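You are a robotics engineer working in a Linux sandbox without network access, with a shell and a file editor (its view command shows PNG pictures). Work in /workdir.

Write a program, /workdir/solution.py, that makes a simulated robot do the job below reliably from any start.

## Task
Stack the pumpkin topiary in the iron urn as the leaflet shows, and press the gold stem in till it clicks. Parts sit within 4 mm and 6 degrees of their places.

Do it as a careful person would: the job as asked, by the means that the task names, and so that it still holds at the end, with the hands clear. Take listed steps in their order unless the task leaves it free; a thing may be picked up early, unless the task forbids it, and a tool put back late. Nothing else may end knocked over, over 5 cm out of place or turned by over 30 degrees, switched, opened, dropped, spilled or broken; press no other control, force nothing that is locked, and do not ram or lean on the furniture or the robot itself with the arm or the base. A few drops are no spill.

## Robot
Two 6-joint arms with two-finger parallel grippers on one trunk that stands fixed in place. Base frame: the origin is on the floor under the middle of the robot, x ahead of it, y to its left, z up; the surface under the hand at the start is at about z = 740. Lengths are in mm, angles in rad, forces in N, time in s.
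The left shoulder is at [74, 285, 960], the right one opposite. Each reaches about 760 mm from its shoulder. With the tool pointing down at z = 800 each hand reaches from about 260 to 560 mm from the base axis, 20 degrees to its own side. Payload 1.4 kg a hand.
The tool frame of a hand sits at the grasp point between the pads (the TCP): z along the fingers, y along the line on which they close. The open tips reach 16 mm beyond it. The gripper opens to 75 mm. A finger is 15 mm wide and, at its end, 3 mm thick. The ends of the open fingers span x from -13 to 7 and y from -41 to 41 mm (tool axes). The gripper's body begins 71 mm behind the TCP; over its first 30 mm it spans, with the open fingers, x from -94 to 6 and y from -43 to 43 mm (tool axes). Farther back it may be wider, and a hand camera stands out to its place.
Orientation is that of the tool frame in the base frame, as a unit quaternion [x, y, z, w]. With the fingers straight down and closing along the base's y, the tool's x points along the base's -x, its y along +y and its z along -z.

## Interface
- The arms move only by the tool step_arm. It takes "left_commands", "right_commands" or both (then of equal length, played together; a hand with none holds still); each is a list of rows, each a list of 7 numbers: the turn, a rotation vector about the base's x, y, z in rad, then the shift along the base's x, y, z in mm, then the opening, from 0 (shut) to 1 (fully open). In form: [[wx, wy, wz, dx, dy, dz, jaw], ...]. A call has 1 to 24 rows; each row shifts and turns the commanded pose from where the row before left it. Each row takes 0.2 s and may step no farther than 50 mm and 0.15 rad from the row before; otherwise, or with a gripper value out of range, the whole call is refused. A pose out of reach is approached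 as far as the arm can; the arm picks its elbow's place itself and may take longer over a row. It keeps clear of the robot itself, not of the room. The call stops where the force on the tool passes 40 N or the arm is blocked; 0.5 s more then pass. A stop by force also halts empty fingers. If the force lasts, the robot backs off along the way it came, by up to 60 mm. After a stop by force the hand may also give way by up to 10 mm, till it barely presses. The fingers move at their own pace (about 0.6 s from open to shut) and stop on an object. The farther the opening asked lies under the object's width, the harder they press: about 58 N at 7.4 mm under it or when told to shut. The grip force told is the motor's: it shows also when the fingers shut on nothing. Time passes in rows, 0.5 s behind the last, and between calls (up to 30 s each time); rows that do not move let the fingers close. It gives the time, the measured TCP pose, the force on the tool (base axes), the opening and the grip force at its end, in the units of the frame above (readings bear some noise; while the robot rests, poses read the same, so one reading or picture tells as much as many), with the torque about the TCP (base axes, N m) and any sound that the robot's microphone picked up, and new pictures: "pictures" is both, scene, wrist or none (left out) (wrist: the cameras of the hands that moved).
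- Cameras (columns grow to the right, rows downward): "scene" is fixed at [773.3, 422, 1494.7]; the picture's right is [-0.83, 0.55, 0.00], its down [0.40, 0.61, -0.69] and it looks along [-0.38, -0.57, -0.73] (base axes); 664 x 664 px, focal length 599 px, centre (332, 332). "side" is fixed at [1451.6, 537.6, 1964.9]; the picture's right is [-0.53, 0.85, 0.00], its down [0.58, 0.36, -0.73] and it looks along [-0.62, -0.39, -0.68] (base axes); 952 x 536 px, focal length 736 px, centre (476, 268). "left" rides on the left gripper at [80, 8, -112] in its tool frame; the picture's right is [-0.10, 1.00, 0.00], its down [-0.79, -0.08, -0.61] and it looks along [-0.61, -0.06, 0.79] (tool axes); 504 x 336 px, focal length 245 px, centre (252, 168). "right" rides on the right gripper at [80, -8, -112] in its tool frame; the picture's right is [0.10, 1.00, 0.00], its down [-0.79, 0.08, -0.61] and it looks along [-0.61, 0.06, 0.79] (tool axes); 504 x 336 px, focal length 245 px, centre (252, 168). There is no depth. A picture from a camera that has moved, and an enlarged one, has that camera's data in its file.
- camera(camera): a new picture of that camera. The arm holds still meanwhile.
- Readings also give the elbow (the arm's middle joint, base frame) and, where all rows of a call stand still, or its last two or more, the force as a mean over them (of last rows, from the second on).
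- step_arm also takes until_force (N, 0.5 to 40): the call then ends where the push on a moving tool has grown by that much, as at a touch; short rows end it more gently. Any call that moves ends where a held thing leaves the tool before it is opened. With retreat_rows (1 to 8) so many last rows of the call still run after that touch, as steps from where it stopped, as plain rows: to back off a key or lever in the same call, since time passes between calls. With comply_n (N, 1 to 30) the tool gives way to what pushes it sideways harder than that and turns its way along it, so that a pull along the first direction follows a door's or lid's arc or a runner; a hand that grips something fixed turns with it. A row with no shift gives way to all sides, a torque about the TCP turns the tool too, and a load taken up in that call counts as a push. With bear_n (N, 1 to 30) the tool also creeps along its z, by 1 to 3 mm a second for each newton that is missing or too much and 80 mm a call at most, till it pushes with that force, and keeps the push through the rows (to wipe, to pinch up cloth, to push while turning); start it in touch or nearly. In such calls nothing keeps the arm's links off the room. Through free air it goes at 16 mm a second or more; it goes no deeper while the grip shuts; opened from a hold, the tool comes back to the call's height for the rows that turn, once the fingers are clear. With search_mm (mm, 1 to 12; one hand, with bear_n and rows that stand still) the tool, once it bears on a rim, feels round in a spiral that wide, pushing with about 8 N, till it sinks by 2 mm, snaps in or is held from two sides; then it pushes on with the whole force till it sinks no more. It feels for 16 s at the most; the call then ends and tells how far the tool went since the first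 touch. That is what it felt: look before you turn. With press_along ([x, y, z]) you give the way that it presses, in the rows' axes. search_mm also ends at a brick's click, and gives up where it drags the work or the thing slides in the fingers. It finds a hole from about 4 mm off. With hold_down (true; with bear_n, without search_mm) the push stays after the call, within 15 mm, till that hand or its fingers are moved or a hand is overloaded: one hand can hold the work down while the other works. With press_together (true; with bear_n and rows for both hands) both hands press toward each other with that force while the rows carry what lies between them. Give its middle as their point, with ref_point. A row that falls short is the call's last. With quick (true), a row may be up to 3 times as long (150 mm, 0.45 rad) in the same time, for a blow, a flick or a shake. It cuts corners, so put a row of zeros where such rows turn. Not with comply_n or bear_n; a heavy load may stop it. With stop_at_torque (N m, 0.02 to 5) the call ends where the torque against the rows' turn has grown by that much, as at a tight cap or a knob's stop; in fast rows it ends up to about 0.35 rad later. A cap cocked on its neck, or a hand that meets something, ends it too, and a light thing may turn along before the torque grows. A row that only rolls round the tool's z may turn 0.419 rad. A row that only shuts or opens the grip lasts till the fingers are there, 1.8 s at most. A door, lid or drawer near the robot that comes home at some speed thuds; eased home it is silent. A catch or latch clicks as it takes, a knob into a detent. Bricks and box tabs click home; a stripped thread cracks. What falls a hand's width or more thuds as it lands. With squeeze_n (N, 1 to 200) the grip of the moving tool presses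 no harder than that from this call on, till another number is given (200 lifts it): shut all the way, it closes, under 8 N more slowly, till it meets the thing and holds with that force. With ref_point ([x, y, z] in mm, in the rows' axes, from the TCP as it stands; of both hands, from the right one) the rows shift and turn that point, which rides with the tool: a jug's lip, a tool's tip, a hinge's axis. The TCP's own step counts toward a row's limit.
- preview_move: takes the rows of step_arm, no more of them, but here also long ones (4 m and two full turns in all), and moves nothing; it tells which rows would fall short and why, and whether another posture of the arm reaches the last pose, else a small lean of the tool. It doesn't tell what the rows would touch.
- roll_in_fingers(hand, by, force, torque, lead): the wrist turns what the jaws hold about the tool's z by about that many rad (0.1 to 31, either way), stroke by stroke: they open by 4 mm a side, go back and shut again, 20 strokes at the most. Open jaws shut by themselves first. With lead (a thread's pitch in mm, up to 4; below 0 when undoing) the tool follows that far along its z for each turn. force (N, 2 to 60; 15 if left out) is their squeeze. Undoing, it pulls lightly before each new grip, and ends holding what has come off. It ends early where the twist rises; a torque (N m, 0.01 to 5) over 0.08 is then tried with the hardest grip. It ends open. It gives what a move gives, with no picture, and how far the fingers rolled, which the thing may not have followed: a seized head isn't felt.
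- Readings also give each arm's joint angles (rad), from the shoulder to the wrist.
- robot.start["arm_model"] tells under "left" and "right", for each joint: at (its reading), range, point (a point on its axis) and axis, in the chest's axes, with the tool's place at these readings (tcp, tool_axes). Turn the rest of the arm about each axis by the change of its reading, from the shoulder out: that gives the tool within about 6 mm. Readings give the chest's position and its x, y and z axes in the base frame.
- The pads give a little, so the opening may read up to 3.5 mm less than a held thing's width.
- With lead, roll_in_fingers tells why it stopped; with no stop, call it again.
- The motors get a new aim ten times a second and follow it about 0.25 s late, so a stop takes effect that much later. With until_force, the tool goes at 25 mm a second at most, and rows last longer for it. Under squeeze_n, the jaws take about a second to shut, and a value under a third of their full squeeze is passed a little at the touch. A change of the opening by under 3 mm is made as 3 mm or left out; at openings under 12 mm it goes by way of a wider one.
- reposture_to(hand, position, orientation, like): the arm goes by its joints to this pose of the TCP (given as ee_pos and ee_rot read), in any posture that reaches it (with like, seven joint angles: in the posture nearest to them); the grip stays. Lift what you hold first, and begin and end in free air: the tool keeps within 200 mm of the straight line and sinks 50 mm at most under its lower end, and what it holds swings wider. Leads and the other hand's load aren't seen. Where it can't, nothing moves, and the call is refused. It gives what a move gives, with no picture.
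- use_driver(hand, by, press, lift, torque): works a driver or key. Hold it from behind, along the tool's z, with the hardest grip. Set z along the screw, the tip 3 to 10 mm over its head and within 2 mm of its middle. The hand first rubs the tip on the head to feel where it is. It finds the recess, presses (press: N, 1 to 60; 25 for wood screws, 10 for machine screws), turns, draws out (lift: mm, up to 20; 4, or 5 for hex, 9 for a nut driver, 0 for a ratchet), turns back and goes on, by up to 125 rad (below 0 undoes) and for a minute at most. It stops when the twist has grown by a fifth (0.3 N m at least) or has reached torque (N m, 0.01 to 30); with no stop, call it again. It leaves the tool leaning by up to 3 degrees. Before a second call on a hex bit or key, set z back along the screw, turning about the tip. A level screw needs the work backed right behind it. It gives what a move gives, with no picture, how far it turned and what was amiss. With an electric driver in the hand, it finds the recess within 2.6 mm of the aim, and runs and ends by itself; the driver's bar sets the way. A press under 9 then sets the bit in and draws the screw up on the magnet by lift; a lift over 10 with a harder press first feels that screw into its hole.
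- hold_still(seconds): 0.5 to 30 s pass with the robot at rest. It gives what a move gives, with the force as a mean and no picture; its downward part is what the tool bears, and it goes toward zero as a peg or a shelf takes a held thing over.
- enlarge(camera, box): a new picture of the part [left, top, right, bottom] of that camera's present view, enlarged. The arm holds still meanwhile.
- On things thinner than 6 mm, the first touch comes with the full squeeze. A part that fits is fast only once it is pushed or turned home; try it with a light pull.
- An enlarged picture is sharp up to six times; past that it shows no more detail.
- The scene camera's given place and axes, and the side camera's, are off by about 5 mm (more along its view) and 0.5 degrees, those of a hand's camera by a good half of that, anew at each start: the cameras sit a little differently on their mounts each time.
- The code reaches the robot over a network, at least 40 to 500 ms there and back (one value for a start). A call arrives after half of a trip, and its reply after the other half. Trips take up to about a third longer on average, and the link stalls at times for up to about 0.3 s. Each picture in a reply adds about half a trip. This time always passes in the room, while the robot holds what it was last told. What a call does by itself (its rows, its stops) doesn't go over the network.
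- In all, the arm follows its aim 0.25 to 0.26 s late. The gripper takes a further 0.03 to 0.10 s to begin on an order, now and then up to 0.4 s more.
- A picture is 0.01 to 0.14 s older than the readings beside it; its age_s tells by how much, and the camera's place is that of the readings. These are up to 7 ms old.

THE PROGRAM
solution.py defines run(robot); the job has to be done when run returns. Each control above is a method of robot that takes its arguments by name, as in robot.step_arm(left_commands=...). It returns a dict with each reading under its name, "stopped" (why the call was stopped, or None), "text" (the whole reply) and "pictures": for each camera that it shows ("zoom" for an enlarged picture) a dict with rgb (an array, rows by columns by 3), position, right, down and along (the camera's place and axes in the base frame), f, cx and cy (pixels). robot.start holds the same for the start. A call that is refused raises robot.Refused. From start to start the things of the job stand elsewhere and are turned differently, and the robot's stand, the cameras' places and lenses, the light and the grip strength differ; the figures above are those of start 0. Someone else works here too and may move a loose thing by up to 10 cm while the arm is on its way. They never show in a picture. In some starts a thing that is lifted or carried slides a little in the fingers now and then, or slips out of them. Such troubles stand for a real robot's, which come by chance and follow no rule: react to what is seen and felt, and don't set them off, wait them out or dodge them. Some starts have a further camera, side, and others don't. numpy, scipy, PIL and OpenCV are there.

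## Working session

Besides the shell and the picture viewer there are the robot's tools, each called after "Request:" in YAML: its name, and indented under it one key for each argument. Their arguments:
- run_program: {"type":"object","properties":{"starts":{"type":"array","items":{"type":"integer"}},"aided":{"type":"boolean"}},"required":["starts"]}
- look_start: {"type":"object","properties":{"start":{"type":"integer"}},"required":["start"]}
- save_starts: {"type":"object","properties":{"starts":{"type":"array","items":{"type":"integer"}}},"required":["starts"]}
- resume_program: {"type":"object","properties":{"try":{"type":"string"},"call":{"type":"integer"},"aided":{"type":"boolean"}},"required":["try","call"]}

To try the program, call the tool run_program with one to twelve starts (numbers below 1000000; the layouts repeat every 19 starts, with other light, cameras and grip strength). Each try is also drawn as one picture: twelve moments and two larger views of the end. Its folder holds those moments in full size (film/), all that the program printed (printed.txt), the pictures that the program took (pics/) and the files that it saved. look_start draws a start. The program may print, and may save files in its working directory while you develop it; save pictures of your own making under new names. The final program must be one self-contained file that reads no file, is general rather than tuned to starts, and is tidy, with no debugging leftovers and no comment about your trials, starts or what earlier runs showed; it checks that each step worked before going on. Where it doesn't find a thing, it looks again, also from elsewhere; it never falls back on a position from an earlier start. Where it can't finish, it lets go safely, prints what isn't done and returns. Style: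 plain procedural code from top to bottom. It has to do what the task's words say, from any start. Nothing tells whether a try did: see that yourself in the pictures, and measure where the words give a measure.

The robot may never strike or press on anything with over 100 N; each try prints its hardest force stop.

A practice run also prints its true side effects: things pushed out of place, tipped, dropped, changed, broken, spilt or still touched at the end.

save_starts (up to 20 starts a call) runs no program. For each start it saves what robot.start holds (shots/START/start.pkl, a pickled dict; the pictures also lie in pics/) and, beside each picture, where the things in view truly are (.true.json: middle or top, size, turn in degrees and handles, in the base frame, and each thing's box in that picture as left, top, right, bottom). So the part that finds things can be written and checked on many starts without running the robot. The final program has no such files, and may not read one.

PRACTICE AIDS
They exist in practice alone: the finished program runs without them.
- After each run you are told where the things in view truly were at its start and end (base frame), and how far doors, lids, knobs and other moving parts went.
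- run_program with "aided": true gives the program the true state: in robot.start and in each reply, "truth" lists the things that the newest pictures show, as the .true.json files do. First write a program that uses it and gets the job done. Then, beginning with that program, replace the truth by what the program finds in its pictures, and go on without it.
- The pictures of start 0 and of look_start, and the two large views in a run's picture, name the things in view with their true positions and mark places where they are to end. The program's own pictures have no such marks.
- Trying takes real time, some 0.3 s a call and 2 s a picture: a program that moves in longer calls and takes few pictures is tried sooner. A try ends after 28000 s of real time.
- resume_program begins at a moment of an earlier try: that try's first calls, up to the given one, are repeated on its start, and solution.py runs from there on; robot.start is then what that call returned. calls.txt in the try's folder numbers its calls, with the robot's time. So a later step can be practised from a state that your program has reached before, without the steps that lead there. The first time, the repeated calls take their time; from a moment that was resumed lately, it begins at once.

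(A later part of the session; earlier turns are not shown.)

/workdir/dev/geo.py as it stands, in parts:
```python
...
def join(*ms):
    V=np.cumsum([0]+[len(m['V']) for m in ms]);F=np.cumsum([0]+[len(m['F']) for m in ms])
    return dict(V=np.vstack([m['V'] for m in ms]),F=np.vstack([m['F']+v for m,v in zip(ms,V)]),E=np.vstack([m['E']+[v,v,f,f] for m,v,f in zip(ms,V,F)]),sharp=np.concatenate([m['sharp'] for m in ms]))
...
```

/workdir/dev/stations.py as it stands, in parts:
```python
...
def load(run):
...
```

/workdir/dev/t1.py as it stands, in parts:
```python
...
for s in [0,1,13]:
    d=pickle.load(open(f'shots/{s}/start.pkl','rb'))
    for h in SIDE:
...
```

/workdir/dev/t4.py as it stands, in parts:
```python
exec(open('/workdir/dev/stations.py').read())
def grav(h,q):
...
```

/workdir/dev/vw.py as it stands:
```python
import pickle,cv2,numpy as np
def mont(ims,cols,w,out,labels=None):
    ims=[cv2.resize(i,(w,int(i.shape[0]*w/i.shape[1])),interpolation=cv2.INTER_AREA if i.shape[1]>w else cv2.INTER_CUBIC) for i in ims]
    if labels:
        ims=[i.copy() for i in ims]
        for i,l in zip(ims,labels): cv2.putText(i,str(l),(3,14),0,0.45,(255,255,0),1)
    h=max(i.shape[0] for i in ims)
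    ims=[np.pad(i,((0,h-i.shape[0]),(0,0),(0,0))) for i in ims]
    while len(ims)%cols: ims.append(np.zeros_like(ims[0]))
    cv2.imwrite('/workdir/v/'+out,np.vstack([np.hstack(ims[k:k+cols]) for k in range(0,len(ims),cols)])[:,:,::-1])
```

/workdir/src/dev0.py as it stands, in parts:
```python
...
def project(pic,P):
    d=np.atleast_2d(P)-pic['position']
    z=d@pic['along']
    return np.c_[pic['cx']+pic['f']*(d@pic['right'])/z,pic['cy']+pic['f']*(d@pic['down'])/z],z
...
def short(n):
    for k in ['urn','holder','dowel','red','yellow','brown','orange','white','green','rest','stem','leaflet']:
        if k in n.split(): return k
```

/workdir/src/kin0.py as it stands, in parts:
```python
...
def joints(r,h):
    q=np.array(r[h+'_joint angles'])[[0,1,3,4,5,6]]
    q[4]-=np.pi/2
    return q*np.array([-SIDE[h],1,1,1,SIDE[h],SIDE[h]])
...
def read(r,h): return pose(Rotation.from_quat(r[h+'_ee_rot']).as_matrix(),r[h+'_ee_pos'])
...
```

View /workdir/v/grip.png

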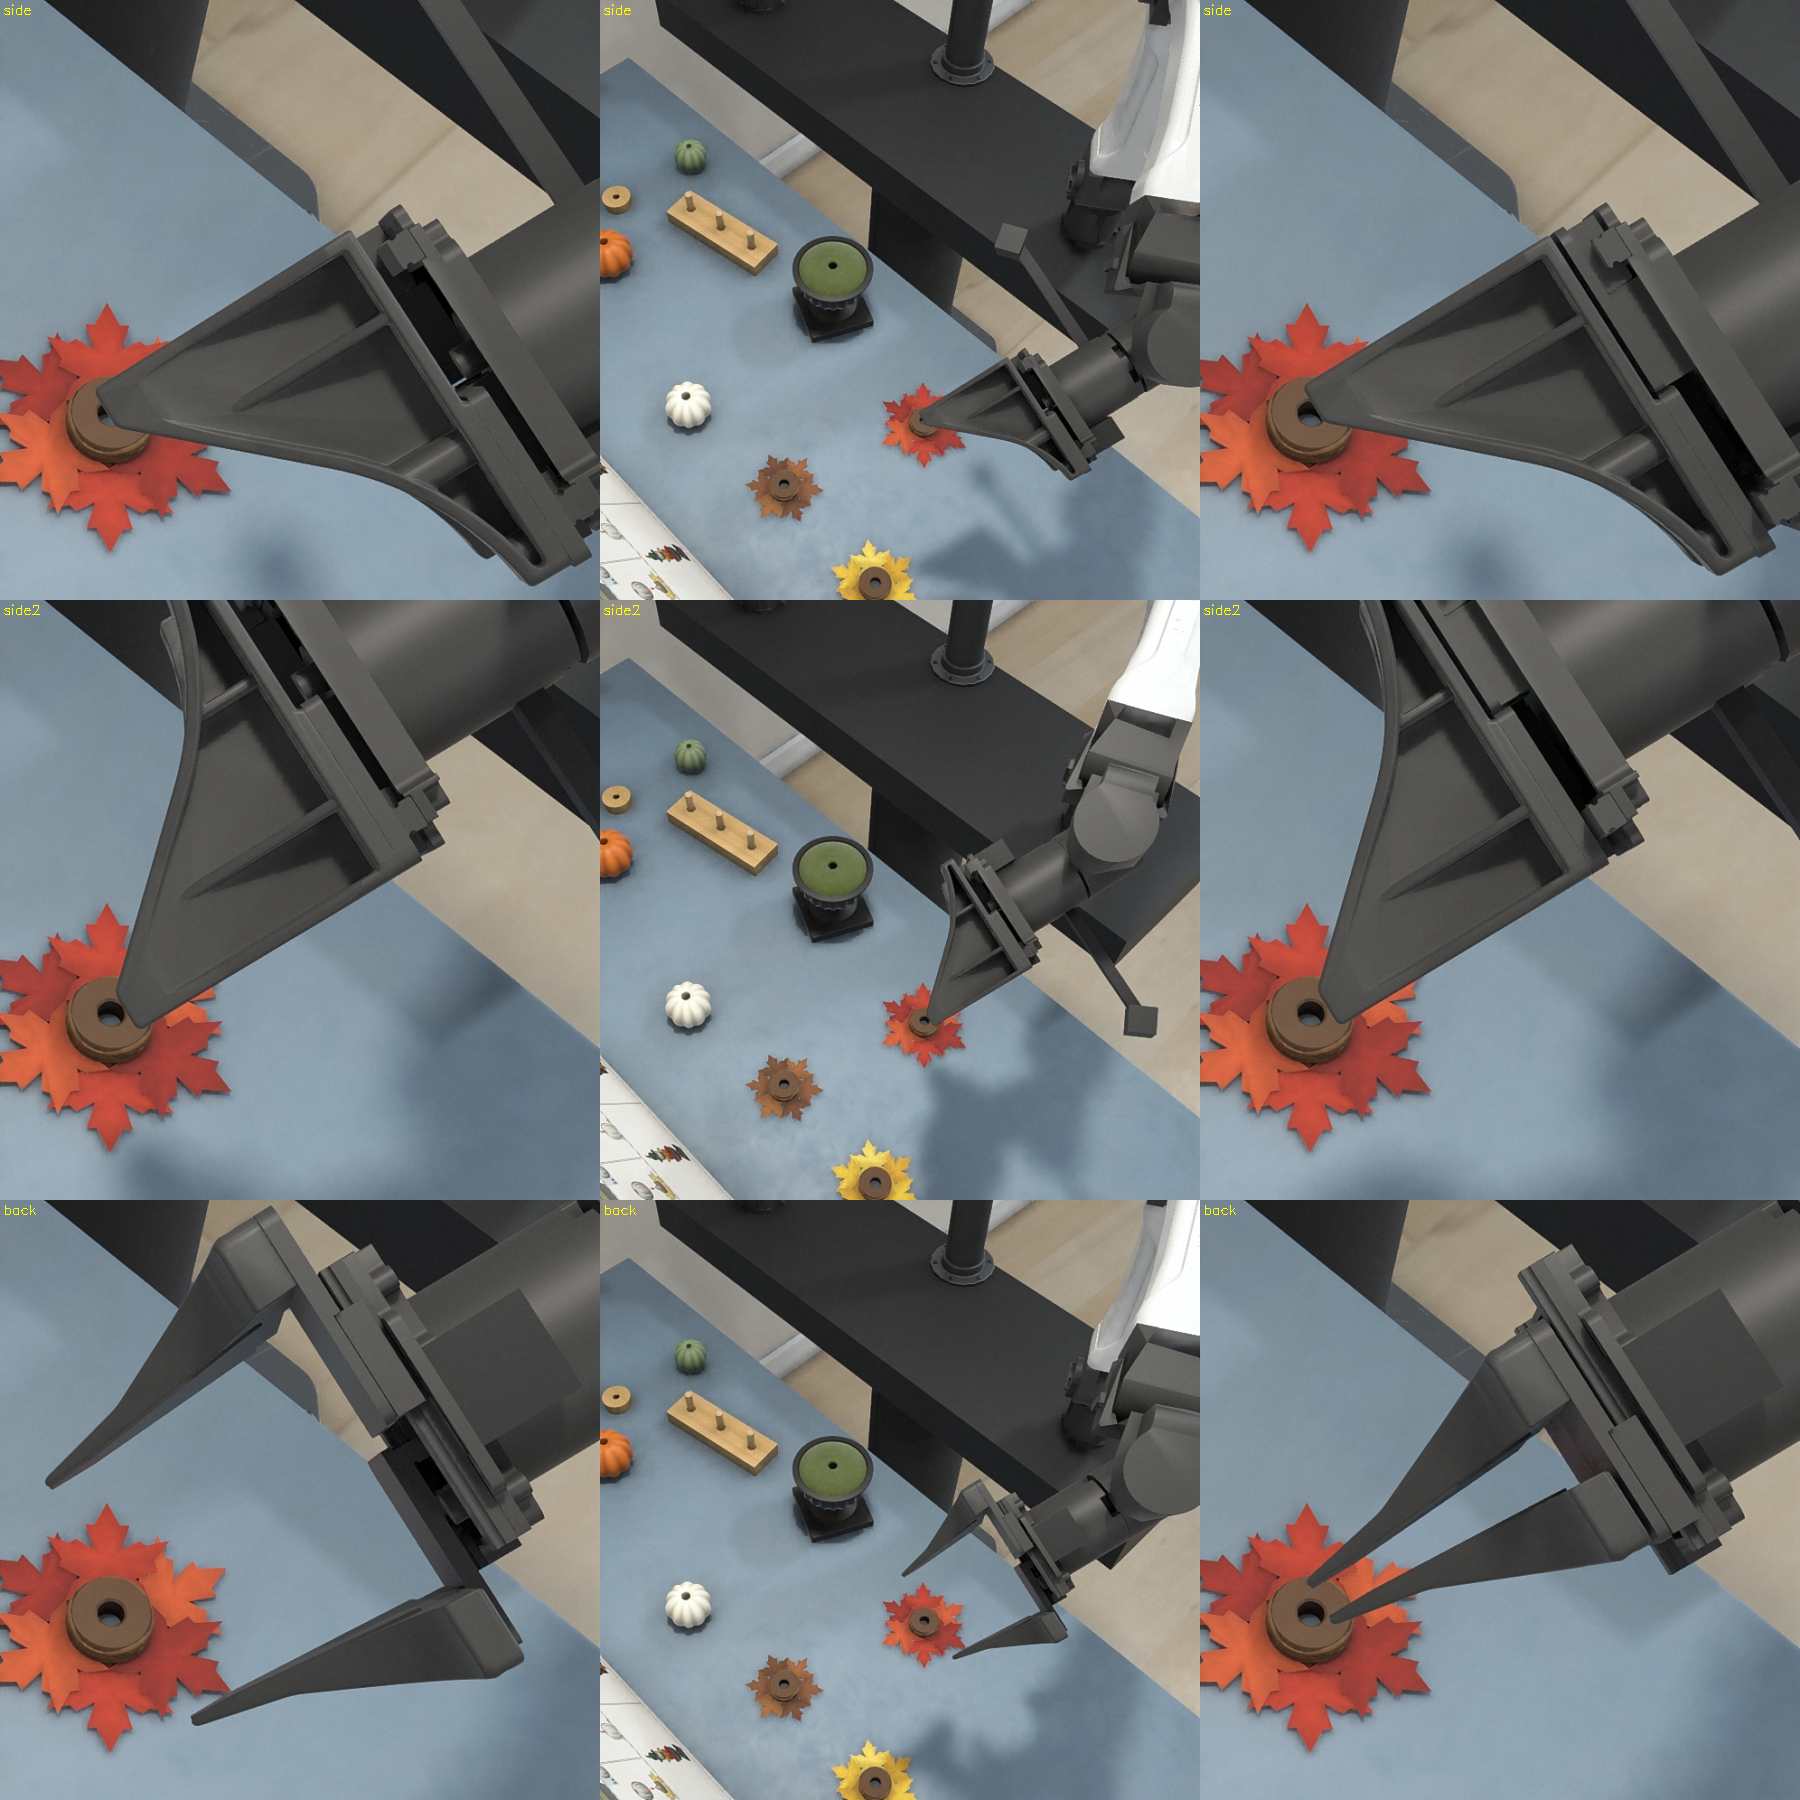

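```bash
cd /workdir; cat > dev/g1.py <<'E'
exec(open('/workdir/dev/stations.py').read())
L=pickle.load(open('runs/008_start4/log.pkl','rb'))
def plane(pic,O,ex,ey,xr,yr,s,step=10):
    x=np.arange(xr[0],xr[1],1/s);y=np.arange(yr[0],yr[1],1/s);X,Y=np.meshgrid(x,y)
    P=O+X[...,None]*ex+Y[...,None]*ey
    uv=project(pic,P.reshape(-1,3))[0].reshape(*X.shape,2).astype('f4')-.5
    im=cv2.remap(pic['rgb'],uv[...,0],uv[...,1],cv2.INTER_CUBIC)
    im=(255*(im/255.)**.6).astype('u1')
    o=im.copy()
    for v in range(int(np.ceil(xr[0]/step))*step,xr[1],step):
        cv2.line(o,(int((v-xr[0])*s),0),(int((v-xr[0])*s),9999),(255,255,0),1);cv2.putText(im,str(v),(int((v-xr[0])*s),10),0,.35,(0,0,255));cv2.putText(o,str(v),(int((v-xr[0])*s),10),0,.35,(0,0,255))
    for v in range(int(np.ceil(yr[0]/step))*step,yr[1],step):
        cv2.line(o,(0,int((v-yr[0])*s)),(9999,int((v-yr[0])*s)),(255,255,0),1);cv2.putText(im,str(v),(0,int((v-yr[0])*s)),0,.35,(0,0,255));cv2.putText(o,str(v),(0,int((v-yr[0])*s)),0,.35,(0,0,255))
    return cv2.addWeighted(im,.7,o,.3,0)
if __name__=='__main__':
    ims=[]
    for i in (2,5):
        T=L[i]['state']['true'];ims.append(plane(L[i]['pic'],T[:3,3],T[:3,0],T[:3,2],(-110,40),(-120,30),5))
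    for i in (6,8):
        T=L[i]['state']['true'];ims.append(plane(L[i]['pic'],T[:3,3],T[:3,1],T[:3,2],(-75,75),(-120,30),5));print(L[i]['state']['left_opening'])
    mont(ims,2,750,'g1.png')
    ims=[]
    for i in (1,4):
        T=L[i]['state']['true'];ims.append(plane(L[i]['pic'],T[:3,3],T[:3,0],T[:3,2],(-160,140),(-300,30),2,20));print(np.degrees(joints(L[i]['state'],'left')))
    T=L[7]['state']['true'];ims.append(plane(L[7]['pic'],T[:3,3],T[:3,1],T[:3,2],(-150,150),(-300,30),2,20))
    mont(ims,3,600,'g2.png')
E
python3 dev/g1.py
```

```text
75.0
9.0
[ 34.72   3.61 118.49   1.78 -48.12  90.13]
[ 23.49 -10.71 126.8    2.12 -39.01 -81.19]
```

View /workdir/v/g1.png

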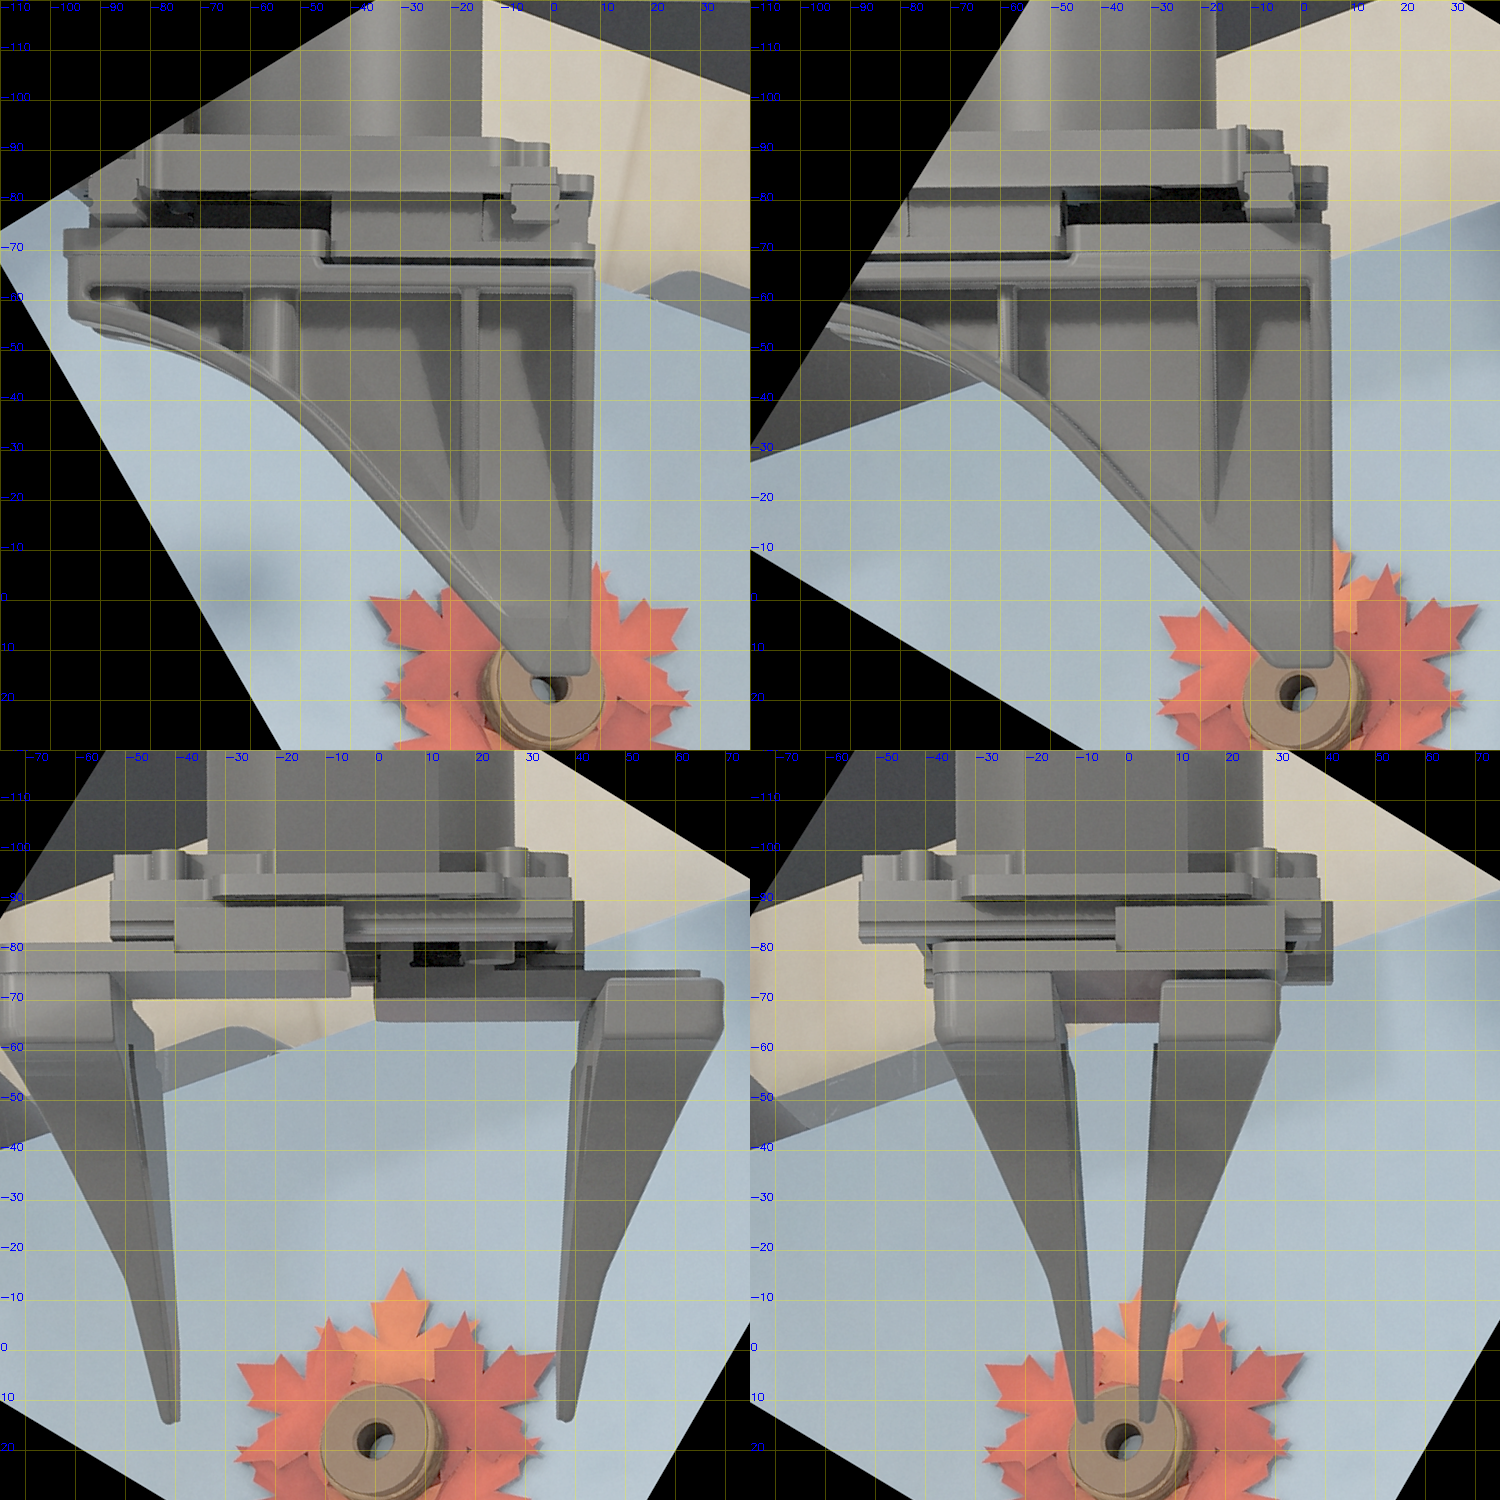

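View /workdir/v/g2.png

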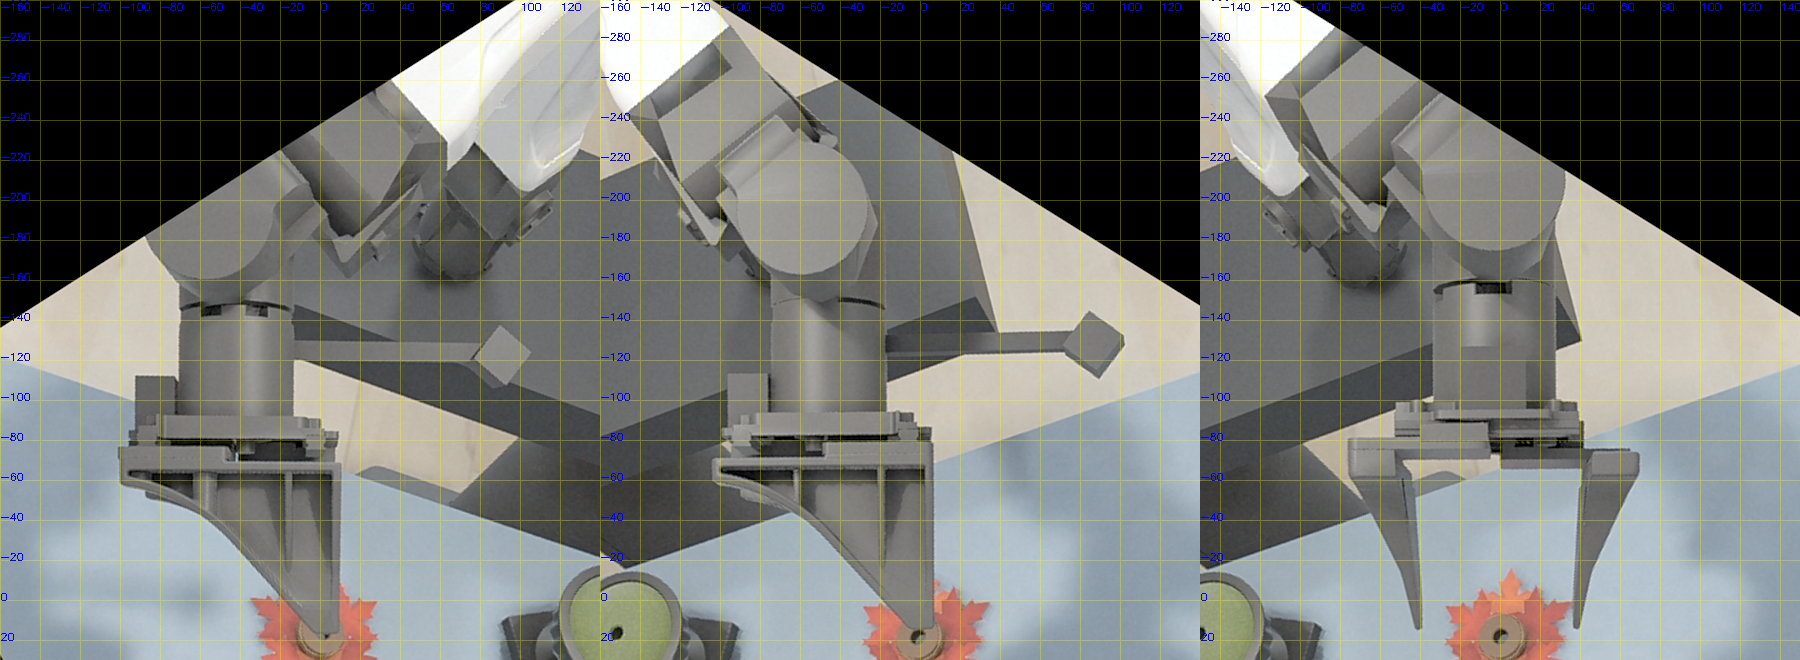

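```bash
cd /workdir; cat > dev/g2.py <<'E'
exec(open('/workdir/dev/g1.py').read().split("if __name__")[0])
S={i:pickle.load(open(f'shots/{i}/start.pkl','rb')) for i in range(38)}
print({tuple(s['chest position']) for s in S.values()})
for i in range(19): print(i,S[i]['pictures']['scene']['position'],S[i]['pictures']['side']['position'],S[i]['left_ee_pos'],S[i]['right_ee_pos'])
ims=[]
for i in (0,4,5,9,12,16):
    ims.append(plane(S[i]['pictures']['scene'],np.array([0,0,893.]),np.array([0,1,0]),np.array([1,0,0]),(-500,500),(-200,300),.9,50))
mont(ims,2,900,'g3.png')
E
python3 dev/g2.py
```

```text
{(-0.1, -0.1, 959.9), (0.2, 0.0, 960.3), (0.1, -0.0, 960.0), (-0.2, 0.0, 960.1), (-0.0, -0.0, 959.9), (-0.1, -0.0, 960.0), (-0.1, 0.0, 960.1), (0.1, 0.0, 959.9), (0.1, 0.1, 960.0), (-0.1, 0.0, 959.9), (0.0, 0.1, 959.9), (0.1, 0.1, 960.1), (-0.1, 0.1, 960.0), (-0.1, -0.2, 960.0), (-0.1, 0.1, 960.1), (0.0, -0.1, 960.0), (-0.1, 0.1, 959.8), (-0.1, 0.1, 959.9), (0.0, -0.1, 960.1), (-0.0, -0.1, 960.2), (-0.1, -0.1, 960.0), (-0.1, -0.1, 960.1), (0.1, -0.1, 960.0), (0.0, 0.2, 959.9), (0.2, -0.1, 960.0), (0.0, -0.1, 959.9), (-0.0, 0.0, 960.1), (-0.3, 0.0, 960.1)}
0 [ 773.3  422.  1494.7] [1451.6  537.6 1964.9] [271.5, 21.7, 1004.4] [305.9, -299.1, 1001.7]
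1 [ 177.6 -442.1 1742.8] [ 785.   502.3 1742.6] [295.9, 151.9, 1002.4] [276.2, -442.3, 1000.1]
2 [ 594.  -523.4 1760.3] [ -61.3  386.8 1740.6] [305.3, 133.1, 1003.2] [275.3, -450.0, 1001.8]
3 [ 772.2  612.5 1623.2] [  36.9 -611.9 1879.8] [304.3, 135.7, 1003.0] [287.5, -167.7, 1002.8]
4 [ 760.8  561.7 1675.3] [ 141.5 -215.  1870.7] [306.2, 247.8, 1002.5] [295.5, -406.7, 1000.4]
5 [ 517.7  895.2 1441.6] [-303.9  989.7 1616.4] [320.0, 231.9, 1002.9] [294.0, -410.2, 1000.9]
6 [ 767.3 -244.3 1695.3] [ -88.9  994.9 1753.4] [308.0, 129.0, 1003.3] [304.1, -138.2, 1003.0]
7 [ -34.3 1140.2 1642.3] [ 741.7  836.6 1453.4] [283.3, 178.6, 1002.7] [290.6, -420.5, 1002.2]
8 [ 189.6 1227.3 1519.9] [ 506.2 -424.2 1580.6] [327.6, 221.3, 1002.7] [261.4, -82.0, 1003.1]
9 [-758.2 1575.2 2082.7] [-320.1  937.2 1623.4] [299.5, 145.7, 1028.5] [283.1, -433.0, 1000.8]
10 [ 698.1 -477.4 1687.5] [-136.3 -618.1 1914.1] [310.0, 126.3, 1003.2] [294.6, -155.3, 1002.4]
11 [ 593.8  726.9 1627.5] [ 179.9   30.5 1900.6] [307.2, 131.4, 1002.7] [273.7, -445.8, 1000.5]
12 [ 732.7  722.8 1521.9] [  45.   180.8 1821.2] [319.2, 230.9, 1002.6] [264.1, -68.5, 1003.1]
13 [ -42.5 -298.8 1771. ] [ 759.3  630.7 1770.9] [294.3, 260.0, 1003.4] [398.2, -299.2, 883.7]
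14 [ 671.  -577.7 1591.4] [ 946.8  109.7 1671.4] [287.4, 168.8, 1002.8] [271.2, -454.1, 1001.6]
15 [ 144.7 -473.5 1719. ] [ 851.7  746.8 1995.7] [317.0, 234.5, 1003.0] [284.3, -426.1, 1000.7]
16 [ 448.4 1027.  1788.1] [ -76.2 1222.1 2039.3] [301.0, 143.7, 1003.0] [261.7, -460.2, 1025.0]
17 [  21.8  818.8 1533.8] [ 679.5 -539.2 1533.4] [304.6, 134.3, 1002.4] [310.7, -122.4, 1002.9]
18 [ 308.3  921.9 1572.1] [ 129.4 1901.1 2328.1] [341.4, 245.5, 1003.4] [297.3, -402.6, 1000.3]
```

View /workdir/v/g3.png

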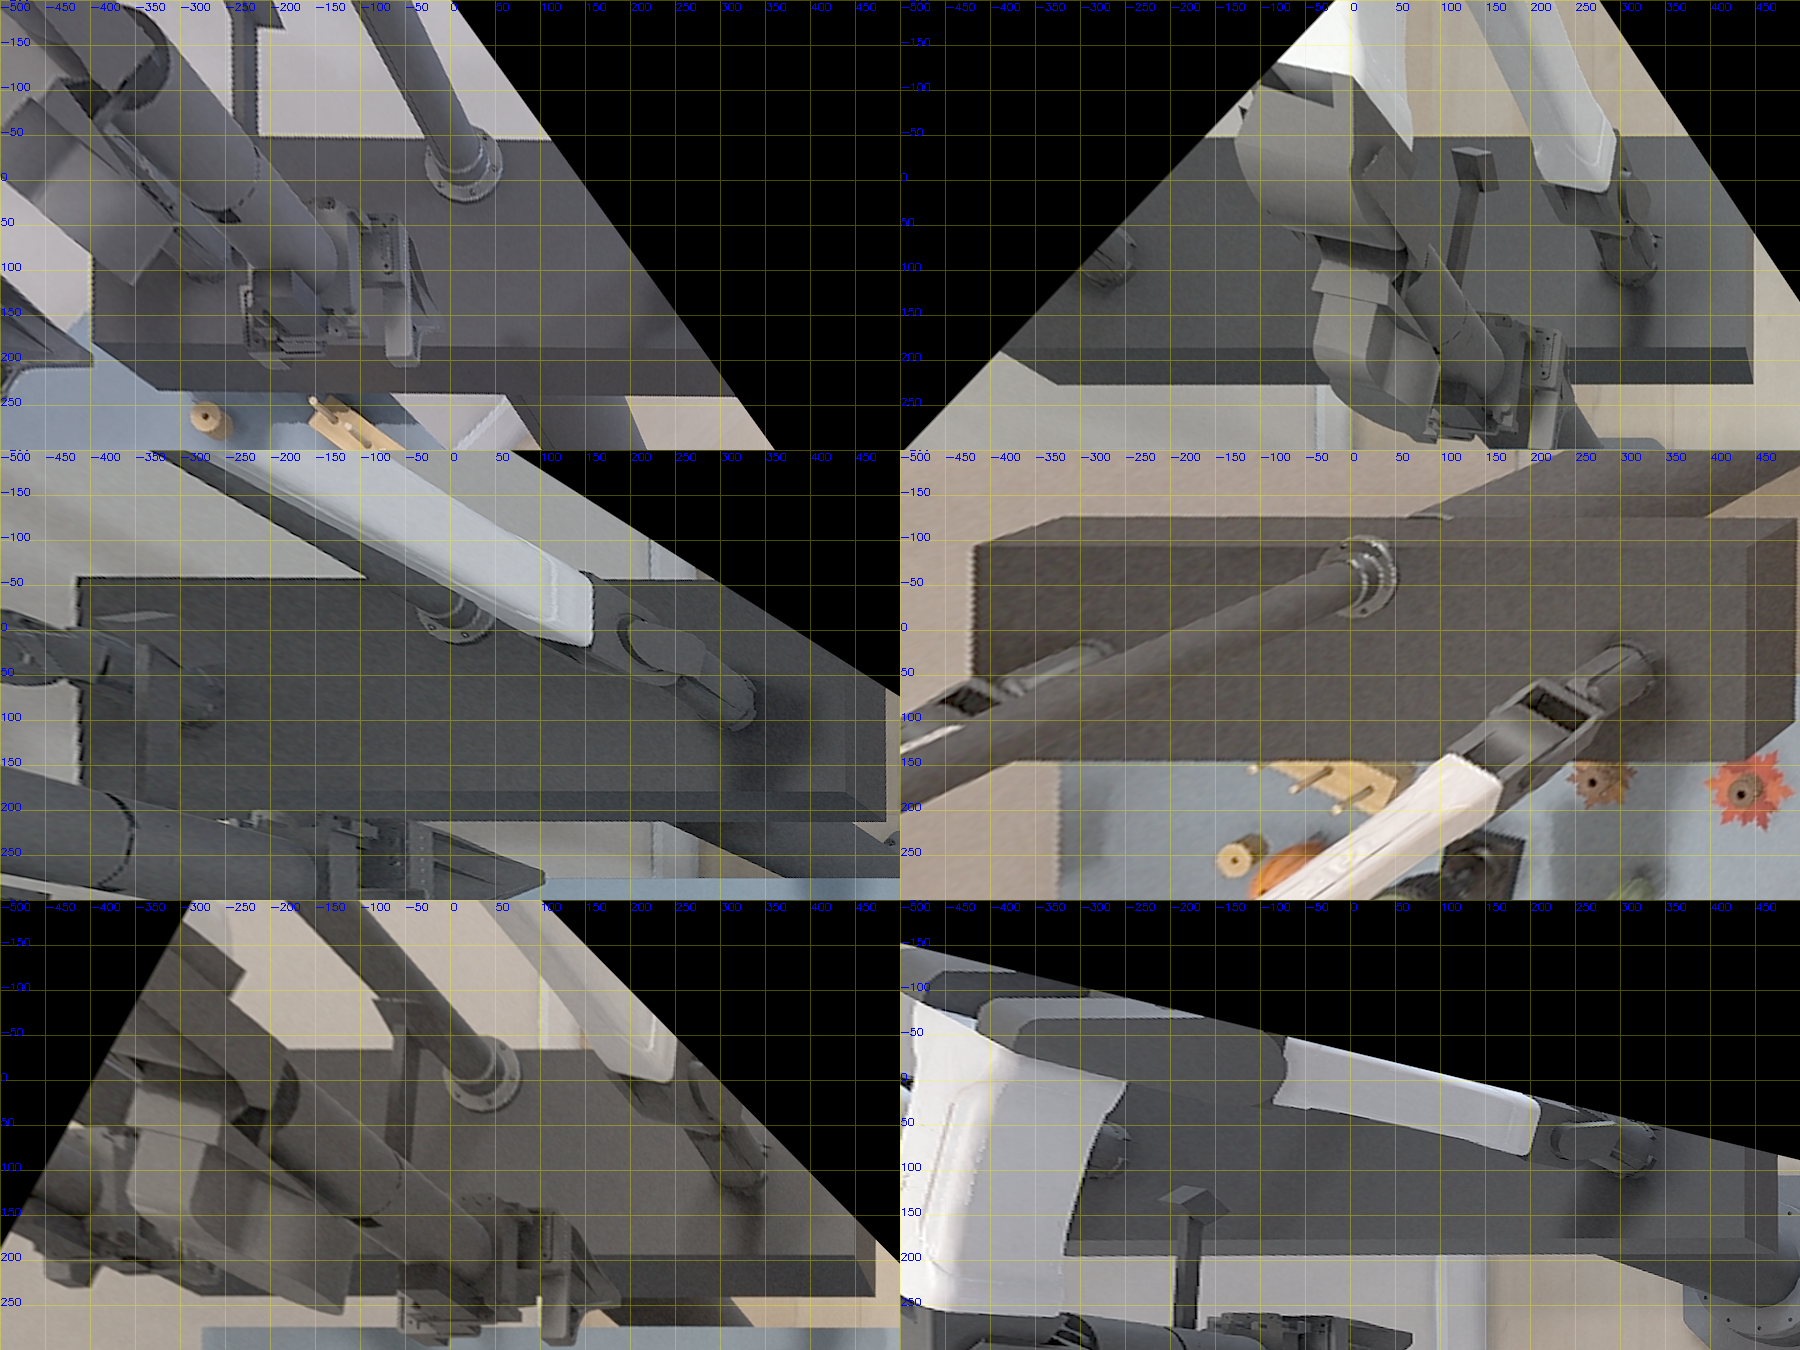

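```bash
cd /workdir; cat > dev/g3.py <<'E'
exec(open('/workdir/dev/stations.py').read())
ims=[];lab=[]
for run in ('006_start4','006_start8'):
    L=pickle.load(open(f'runs/{run}/log.pkl','rb'))
    for i,l in enumerate(L):
        if 'stem' in l['tag'] and 'pic' in l: ims.append(l['pic']['rgb']);lab.append(f"{run[-1]} {i} {l['tag']} {l['cam']}")
    print([t for t in L[0]['truth'] if short(t['name'])=='stem'])
print(lab)
mont(ims,3,600,'g4.png',lab)
for i in range(19):
    import json,glob
    T={}
    for f in glob.glob(f'shots/{i}/pics/*.true.json'):
        for t in json.load(open(f))['things']: T[(short(t['name']),tuple(t['centre']))]=t
    print(i,' '.join('%s(%d,%d%s)'%(k[0][:3],*k[1][:2],',%d'%t['yaw'] if k[0] in('stem','leaflet','holder','urn') else '') for k,t in sorted(T.items()) if k[0]!='dowel'))
E
python3 dev/g3.py
```

```text
[{'name': 'gold stem', 'centre': [609.0, -50.0, 748.0], 'size': [24.0, 20.0, 49.0], 'yaw': 20.0, 'tilt': 106, 'foot_top_z': [726.0, 769.0]}]
[{'name': 'gold stem', 'centre': [272.0, -117.0, 748.0], 'size': [24.0, 20.0, 49.0], 'yaw': 88.0, 'tilt': 105, 'foot_top_z': [727.0, 769.0]}]
['4 8 stem scene', '4 46 stem right', '8 8 stem scene', '8 44 stem right', '8 46 stem right', '8 48 stem right']
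0 bro(538,-263) gre(254,-403) hol(203,-195,-126) ora(398,-390) red(522,20) res(163,-417) ste(348,-291,70) urn(346,-91,-66) whi(419,-184) yel(667,-90)
1 bro(476,241) gre(502,-91) hol(410,-203,-75) ora(610,-151) red(657,86) res(510,-280) ste(565,-29,161) urn(424,82,126) whi(543,71) yel(559,431)
2 bro(577,371) gre(638,-161) hol(417,-132,-96) ora(587,-74) red(427,260) res(510,-230) ste(455,-299,-163) urn(406,93,145) whi(497,-148) yel(577,507)
3 bro(541,243) gre(530,-93) hol(394,-201,-90) ora(497,-224) red(453,37) res(510,-330) ste(609,-240,162) urn(632,3,-2) whi(448,-67) yel(580,405)
4 bro(532,256) gre(287,-214) hol(342,-80,-81) ora(482,-148) red(354,313) res(410,-230) ste(609,-50,20) urn(317,115,155) whi(549,104) yel(538,411)
5 bro(539,237) gre(565,80) hol(384,-147,-92) ora(508,-202) red(384,423) res(410,-280) ste(489,-28,87) urn(334,111,-118) whi(374,-20) yel(560,423)
6 bro(481,275) gre(438,-124) hol(351,-137,-88) lea(710,193,-93) ora(537,-166) red(324,215) res(410,-280) ste(612,-70,33) urn(437,42,82) whi(321,-275) yel(417,473)
7 bro(386,286) gre(269,-91) hol(406,-167,-73) ora(577,-284) red(593,408) res(410,-330) ste(563,-76,5) urn(469,87,150) whi(326,18) yel(392,431)
8 bro(572,295) gre(531,18) hol(334,-145,-80) ora(619,-150) red(389,205) res(410,-230) ste(272,-117,88) urn(352,31,104) whi(580,88) yel(359,467)
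9 bro(267,150) gre(409,201) hol(246,-160,-115) ora(369,-195) red(281,331) res(360,-280) ste(492,-59,167) urn(377,9,78) whi(537,87) yel(508,358)
10 bro(365,348) gre(605,-255) hol(343,-259,-74) ora(455,-180) red(374,153) res(460,-330) ste(616,-162,170) urn(570,2,-84) whi(413,-47) yel(651,356)
11 bro(546,55) gre(418,-207) hol(325,-93,-82) ora(535,-238) red(367,118) res(460,-280) ste(672,-234,-137) urn(467,272,143) whi(507,-129) yel(499,449)
12 bro(419,275) gre(286,68) hol(272,-108,-61) ora(403,-160) red(264,197) res(360,-280) ste(388,-2,-89) urn(515,83,95) whi(389,88) yel(472,449)
13 bro(478,227) gre(501,357) hol(313,-110,-108) ora(543,-121) red(334,564) res(410,-180) ste(367,103,159) urn(464,65,163) whi(288,208) yel(584,567)
14 bro(418,294) gre(524,101) hol(489,-190,-41) ora(744,-62) red(318,142) ste(637,-17,145) urn(407,23,-61) whi(585,-106) yel(212,410)
15 bro(621,290) gre(507,181) hol(365,-144,-88) ora(647,-180) red(390,216) res(510,-230) ste(515,16,-167) urn(640,107,-144) whi(390,8) yel(561,442)
16 bro(649,149) gre(647,40) hol(404,-189,-103) ora(672,-109) red(428,314) res(510,-280) ste(464,-361,90) urn(481,-14,121) whi(455,119) yel(660,364)
17 bro(341,100) gre(422,-24) hol(294,-191,-106) ora(483,-193) red(484,264) res(410,-280) ste(443,63,-7) urn(559,27,-79) whi(274,-9) yel(562,480)
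18 bro(628,152) gre(571,-8) hol(320,-49,-92) ora(547,-159) red(421,424) res(460,-180) ste(397,189,158) urn(483,184,-82) whi(634,-149) yel(622,548)
```

View /workdir/v/g4.png

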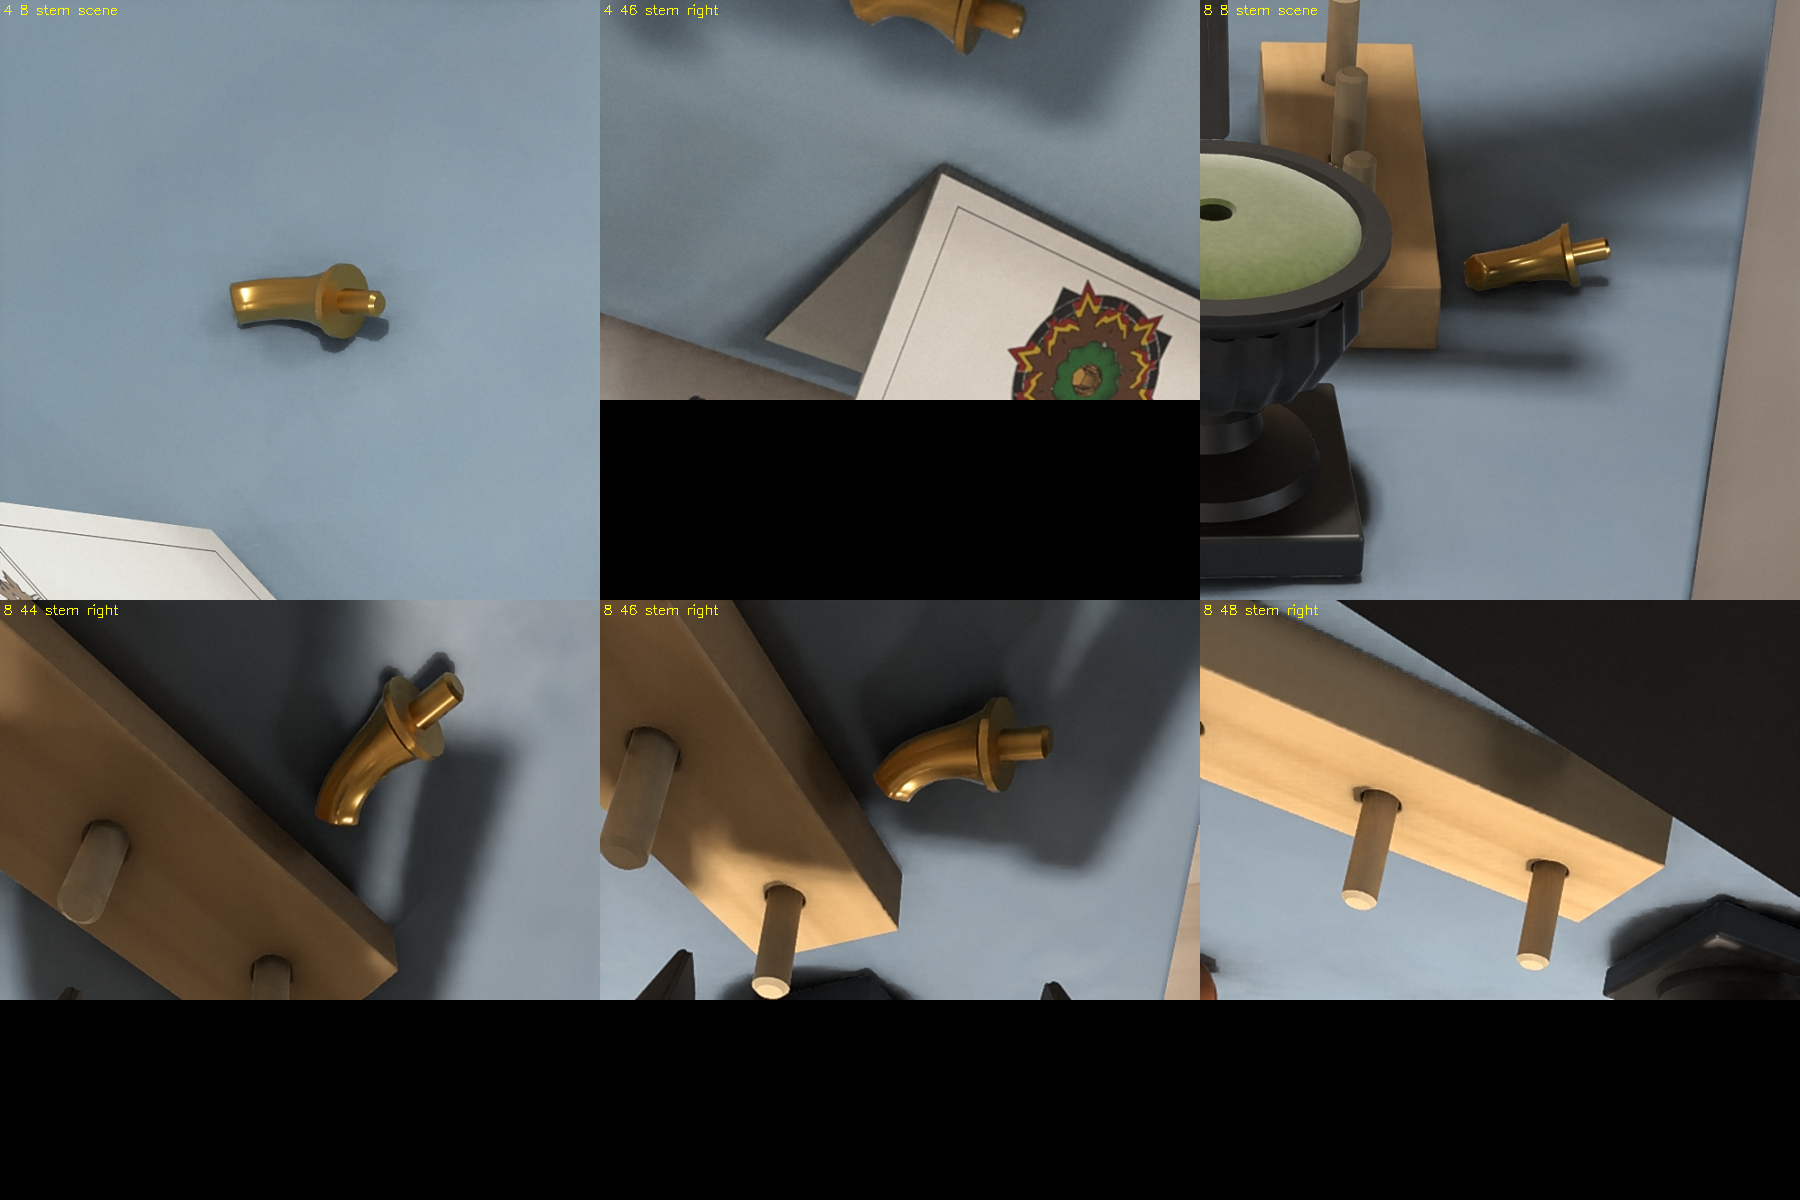

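```bash
cd /workdir; cat > dev/c1.py <<'E'
exec(open('/workdir/dev/stations.py').read())
import json,glob,os
starts=sorted(int(d) for d in os.listdir('shots') if d.isdigit())
def lab(rgb):
    l=np.log(rgb.astype('f4')+12);return np.stack([l.mean(-1),l[...,0]-l[...,1],l[...,2]-l[...,1]],-1)
out={};TB=[];crops={}
for s in starts:
    S=pickle.load(open(f'shots/{s}/start.pkl','rb'))
    for cam,pic in S['pictures'].items():
        th=json.load(open(glob.glob(f'shots/{s}/pics/*_{cam}.true.json')[0]))['things']
        f=lab(cv2.GaussianBlur(pic['rgb'],(0,0),.7));H,W=f.shape[:2]
        g=np.mgrid[300:650:10,-350:450:10].reshape(2,-1).T;uv,z=project(pic,np.c_[g,np.full(len(g),740)])
        k=(z>0)&(uv>0).all(1)&(uv<[W,H]).all(1);px=f[uv[k,1].astype(int),uv[k,0].astype(int)]
        if len(px)<50: continue
        b=px[:,2]-px[:,1];tb=np.median(px[b>np.percentile(b,75)-.08],0);TB.append([s,*tb])
        out.setdefault('table',[]).append((px-tb)[np.random.randint(len(px),size=30)])
        for t in th:
            k=short(t['name']);l,tp,r,bt=t['box']
            if l<2 or tp<2 or r>W-2 or bt>H-2 or r-l<8 or bt-tp<6: continue
            crops.setdefault(k,[]).append(cv2.resize((np.clip((pic['rgb'][tp:bt,l:r]+12.)*np.exp(np.array([4.8-.13,4.8,4.8+.1])-(tb[0]-(tb[1]+tb[2])/3+np.array([tb[1],0,tb[2]])))-12,0,255)).astype('u1'),(44,44)))
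            a=np.random.rand(30)*6.283;rr={'red':(.45,.65),'yellow':(.45,.65),'brown':(.5,.65),'urn':(.1,.4)}.get(k,(0,.55));rr=np.random.uniform(*rr,30)
            c=np.array([(l+r)/2,(tp+bt)/2])
            if k=='urn':
                c=c+project(pic,[*t['centre'][:2],835])[0][0]-project(pic,t['centre'])[0][0]
            u=np.clip(c+np.c_[np.cos(a)*(r-l),np.sin(a)*(bt-tp)*(.6 if k=='urn' else 1)]*rr[:,None]/2,0,[W-1,H-1]).astype(int)
            out.setdefault(k,[]).append(f[u[:,1],u[:,0]]-tb)
TB=np.array(TB);print(np.percentile(TB[:,1:],[0,5,50,95,100],axis=0))
out={k:np.vstack(v) for k,v in out.items()};pickle.dump(out,open('dev/col.pkl','wb'))
ims=[]
for k,v in out.items():
    for j in (2,0):
        im=np.zeros((300,300,3),'u1')
        for q in np.arange(-2,2.1,.5): cv2.line(im,(int(q*100+100),0),(int(q*100+100),300),(70,70,70));cv2.line(im,(0,int(100-q*100)),(300,int(100-q*100)),(70,70,70))
        for p in v: cv2.circle(im,(int(p[1]*100+100),int(100-p[j]*100)),0,(255,255,255))
        cv2.putText(im,k+(' b' if j else ' lum'),(3,14),0,.5,(255,255,0));ims.append(im)
mont(ims,6,300,'c1.png')
rows=[]
for k,v in crops.items():
    idx=np.random.permutation(len(v))[:80];v=[v[i] for i in idx];v+=[v[0]*0]*(80-len(v));rows+=v
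mont(rows,40,44,'c2.png')
E
python3 dev/c1.py
```

```text
Traceback (most recent call last):
  File "/workdir/dev/c1.py", line 18, in <module>
    k=short(t['name']);l,tp,r,bt=t['box']
                                 ~^^^^^^^
KeyError: 'box'
```

View /workdir/v/c1.png

```text
The path /workdir/v/c1.png does not exist. Please provide a valid path.
```

View /workdir/v/c2.png

```text
The path /workdir/v/c2.png does not exist. Please provide a valid path.
```

```bash
cd /workdir; sed -i "s/k=short(t\['name'\]);l,tp,r,bt=t\['box'\]/k=short(t['name']);l,tp,r,bt=t.get('box',[0]*4)/" dev/c1.py; python3 dev/c1.py
```

```text
[[ 4.5  -0.18 -0.01]
 [ 4.77 -0.14  0.03]
 [ 4.96 -0.1   0.08]
 [ 5.16 -0.05  0.13]
 [ 5.25 -0.01  0.16]]
```

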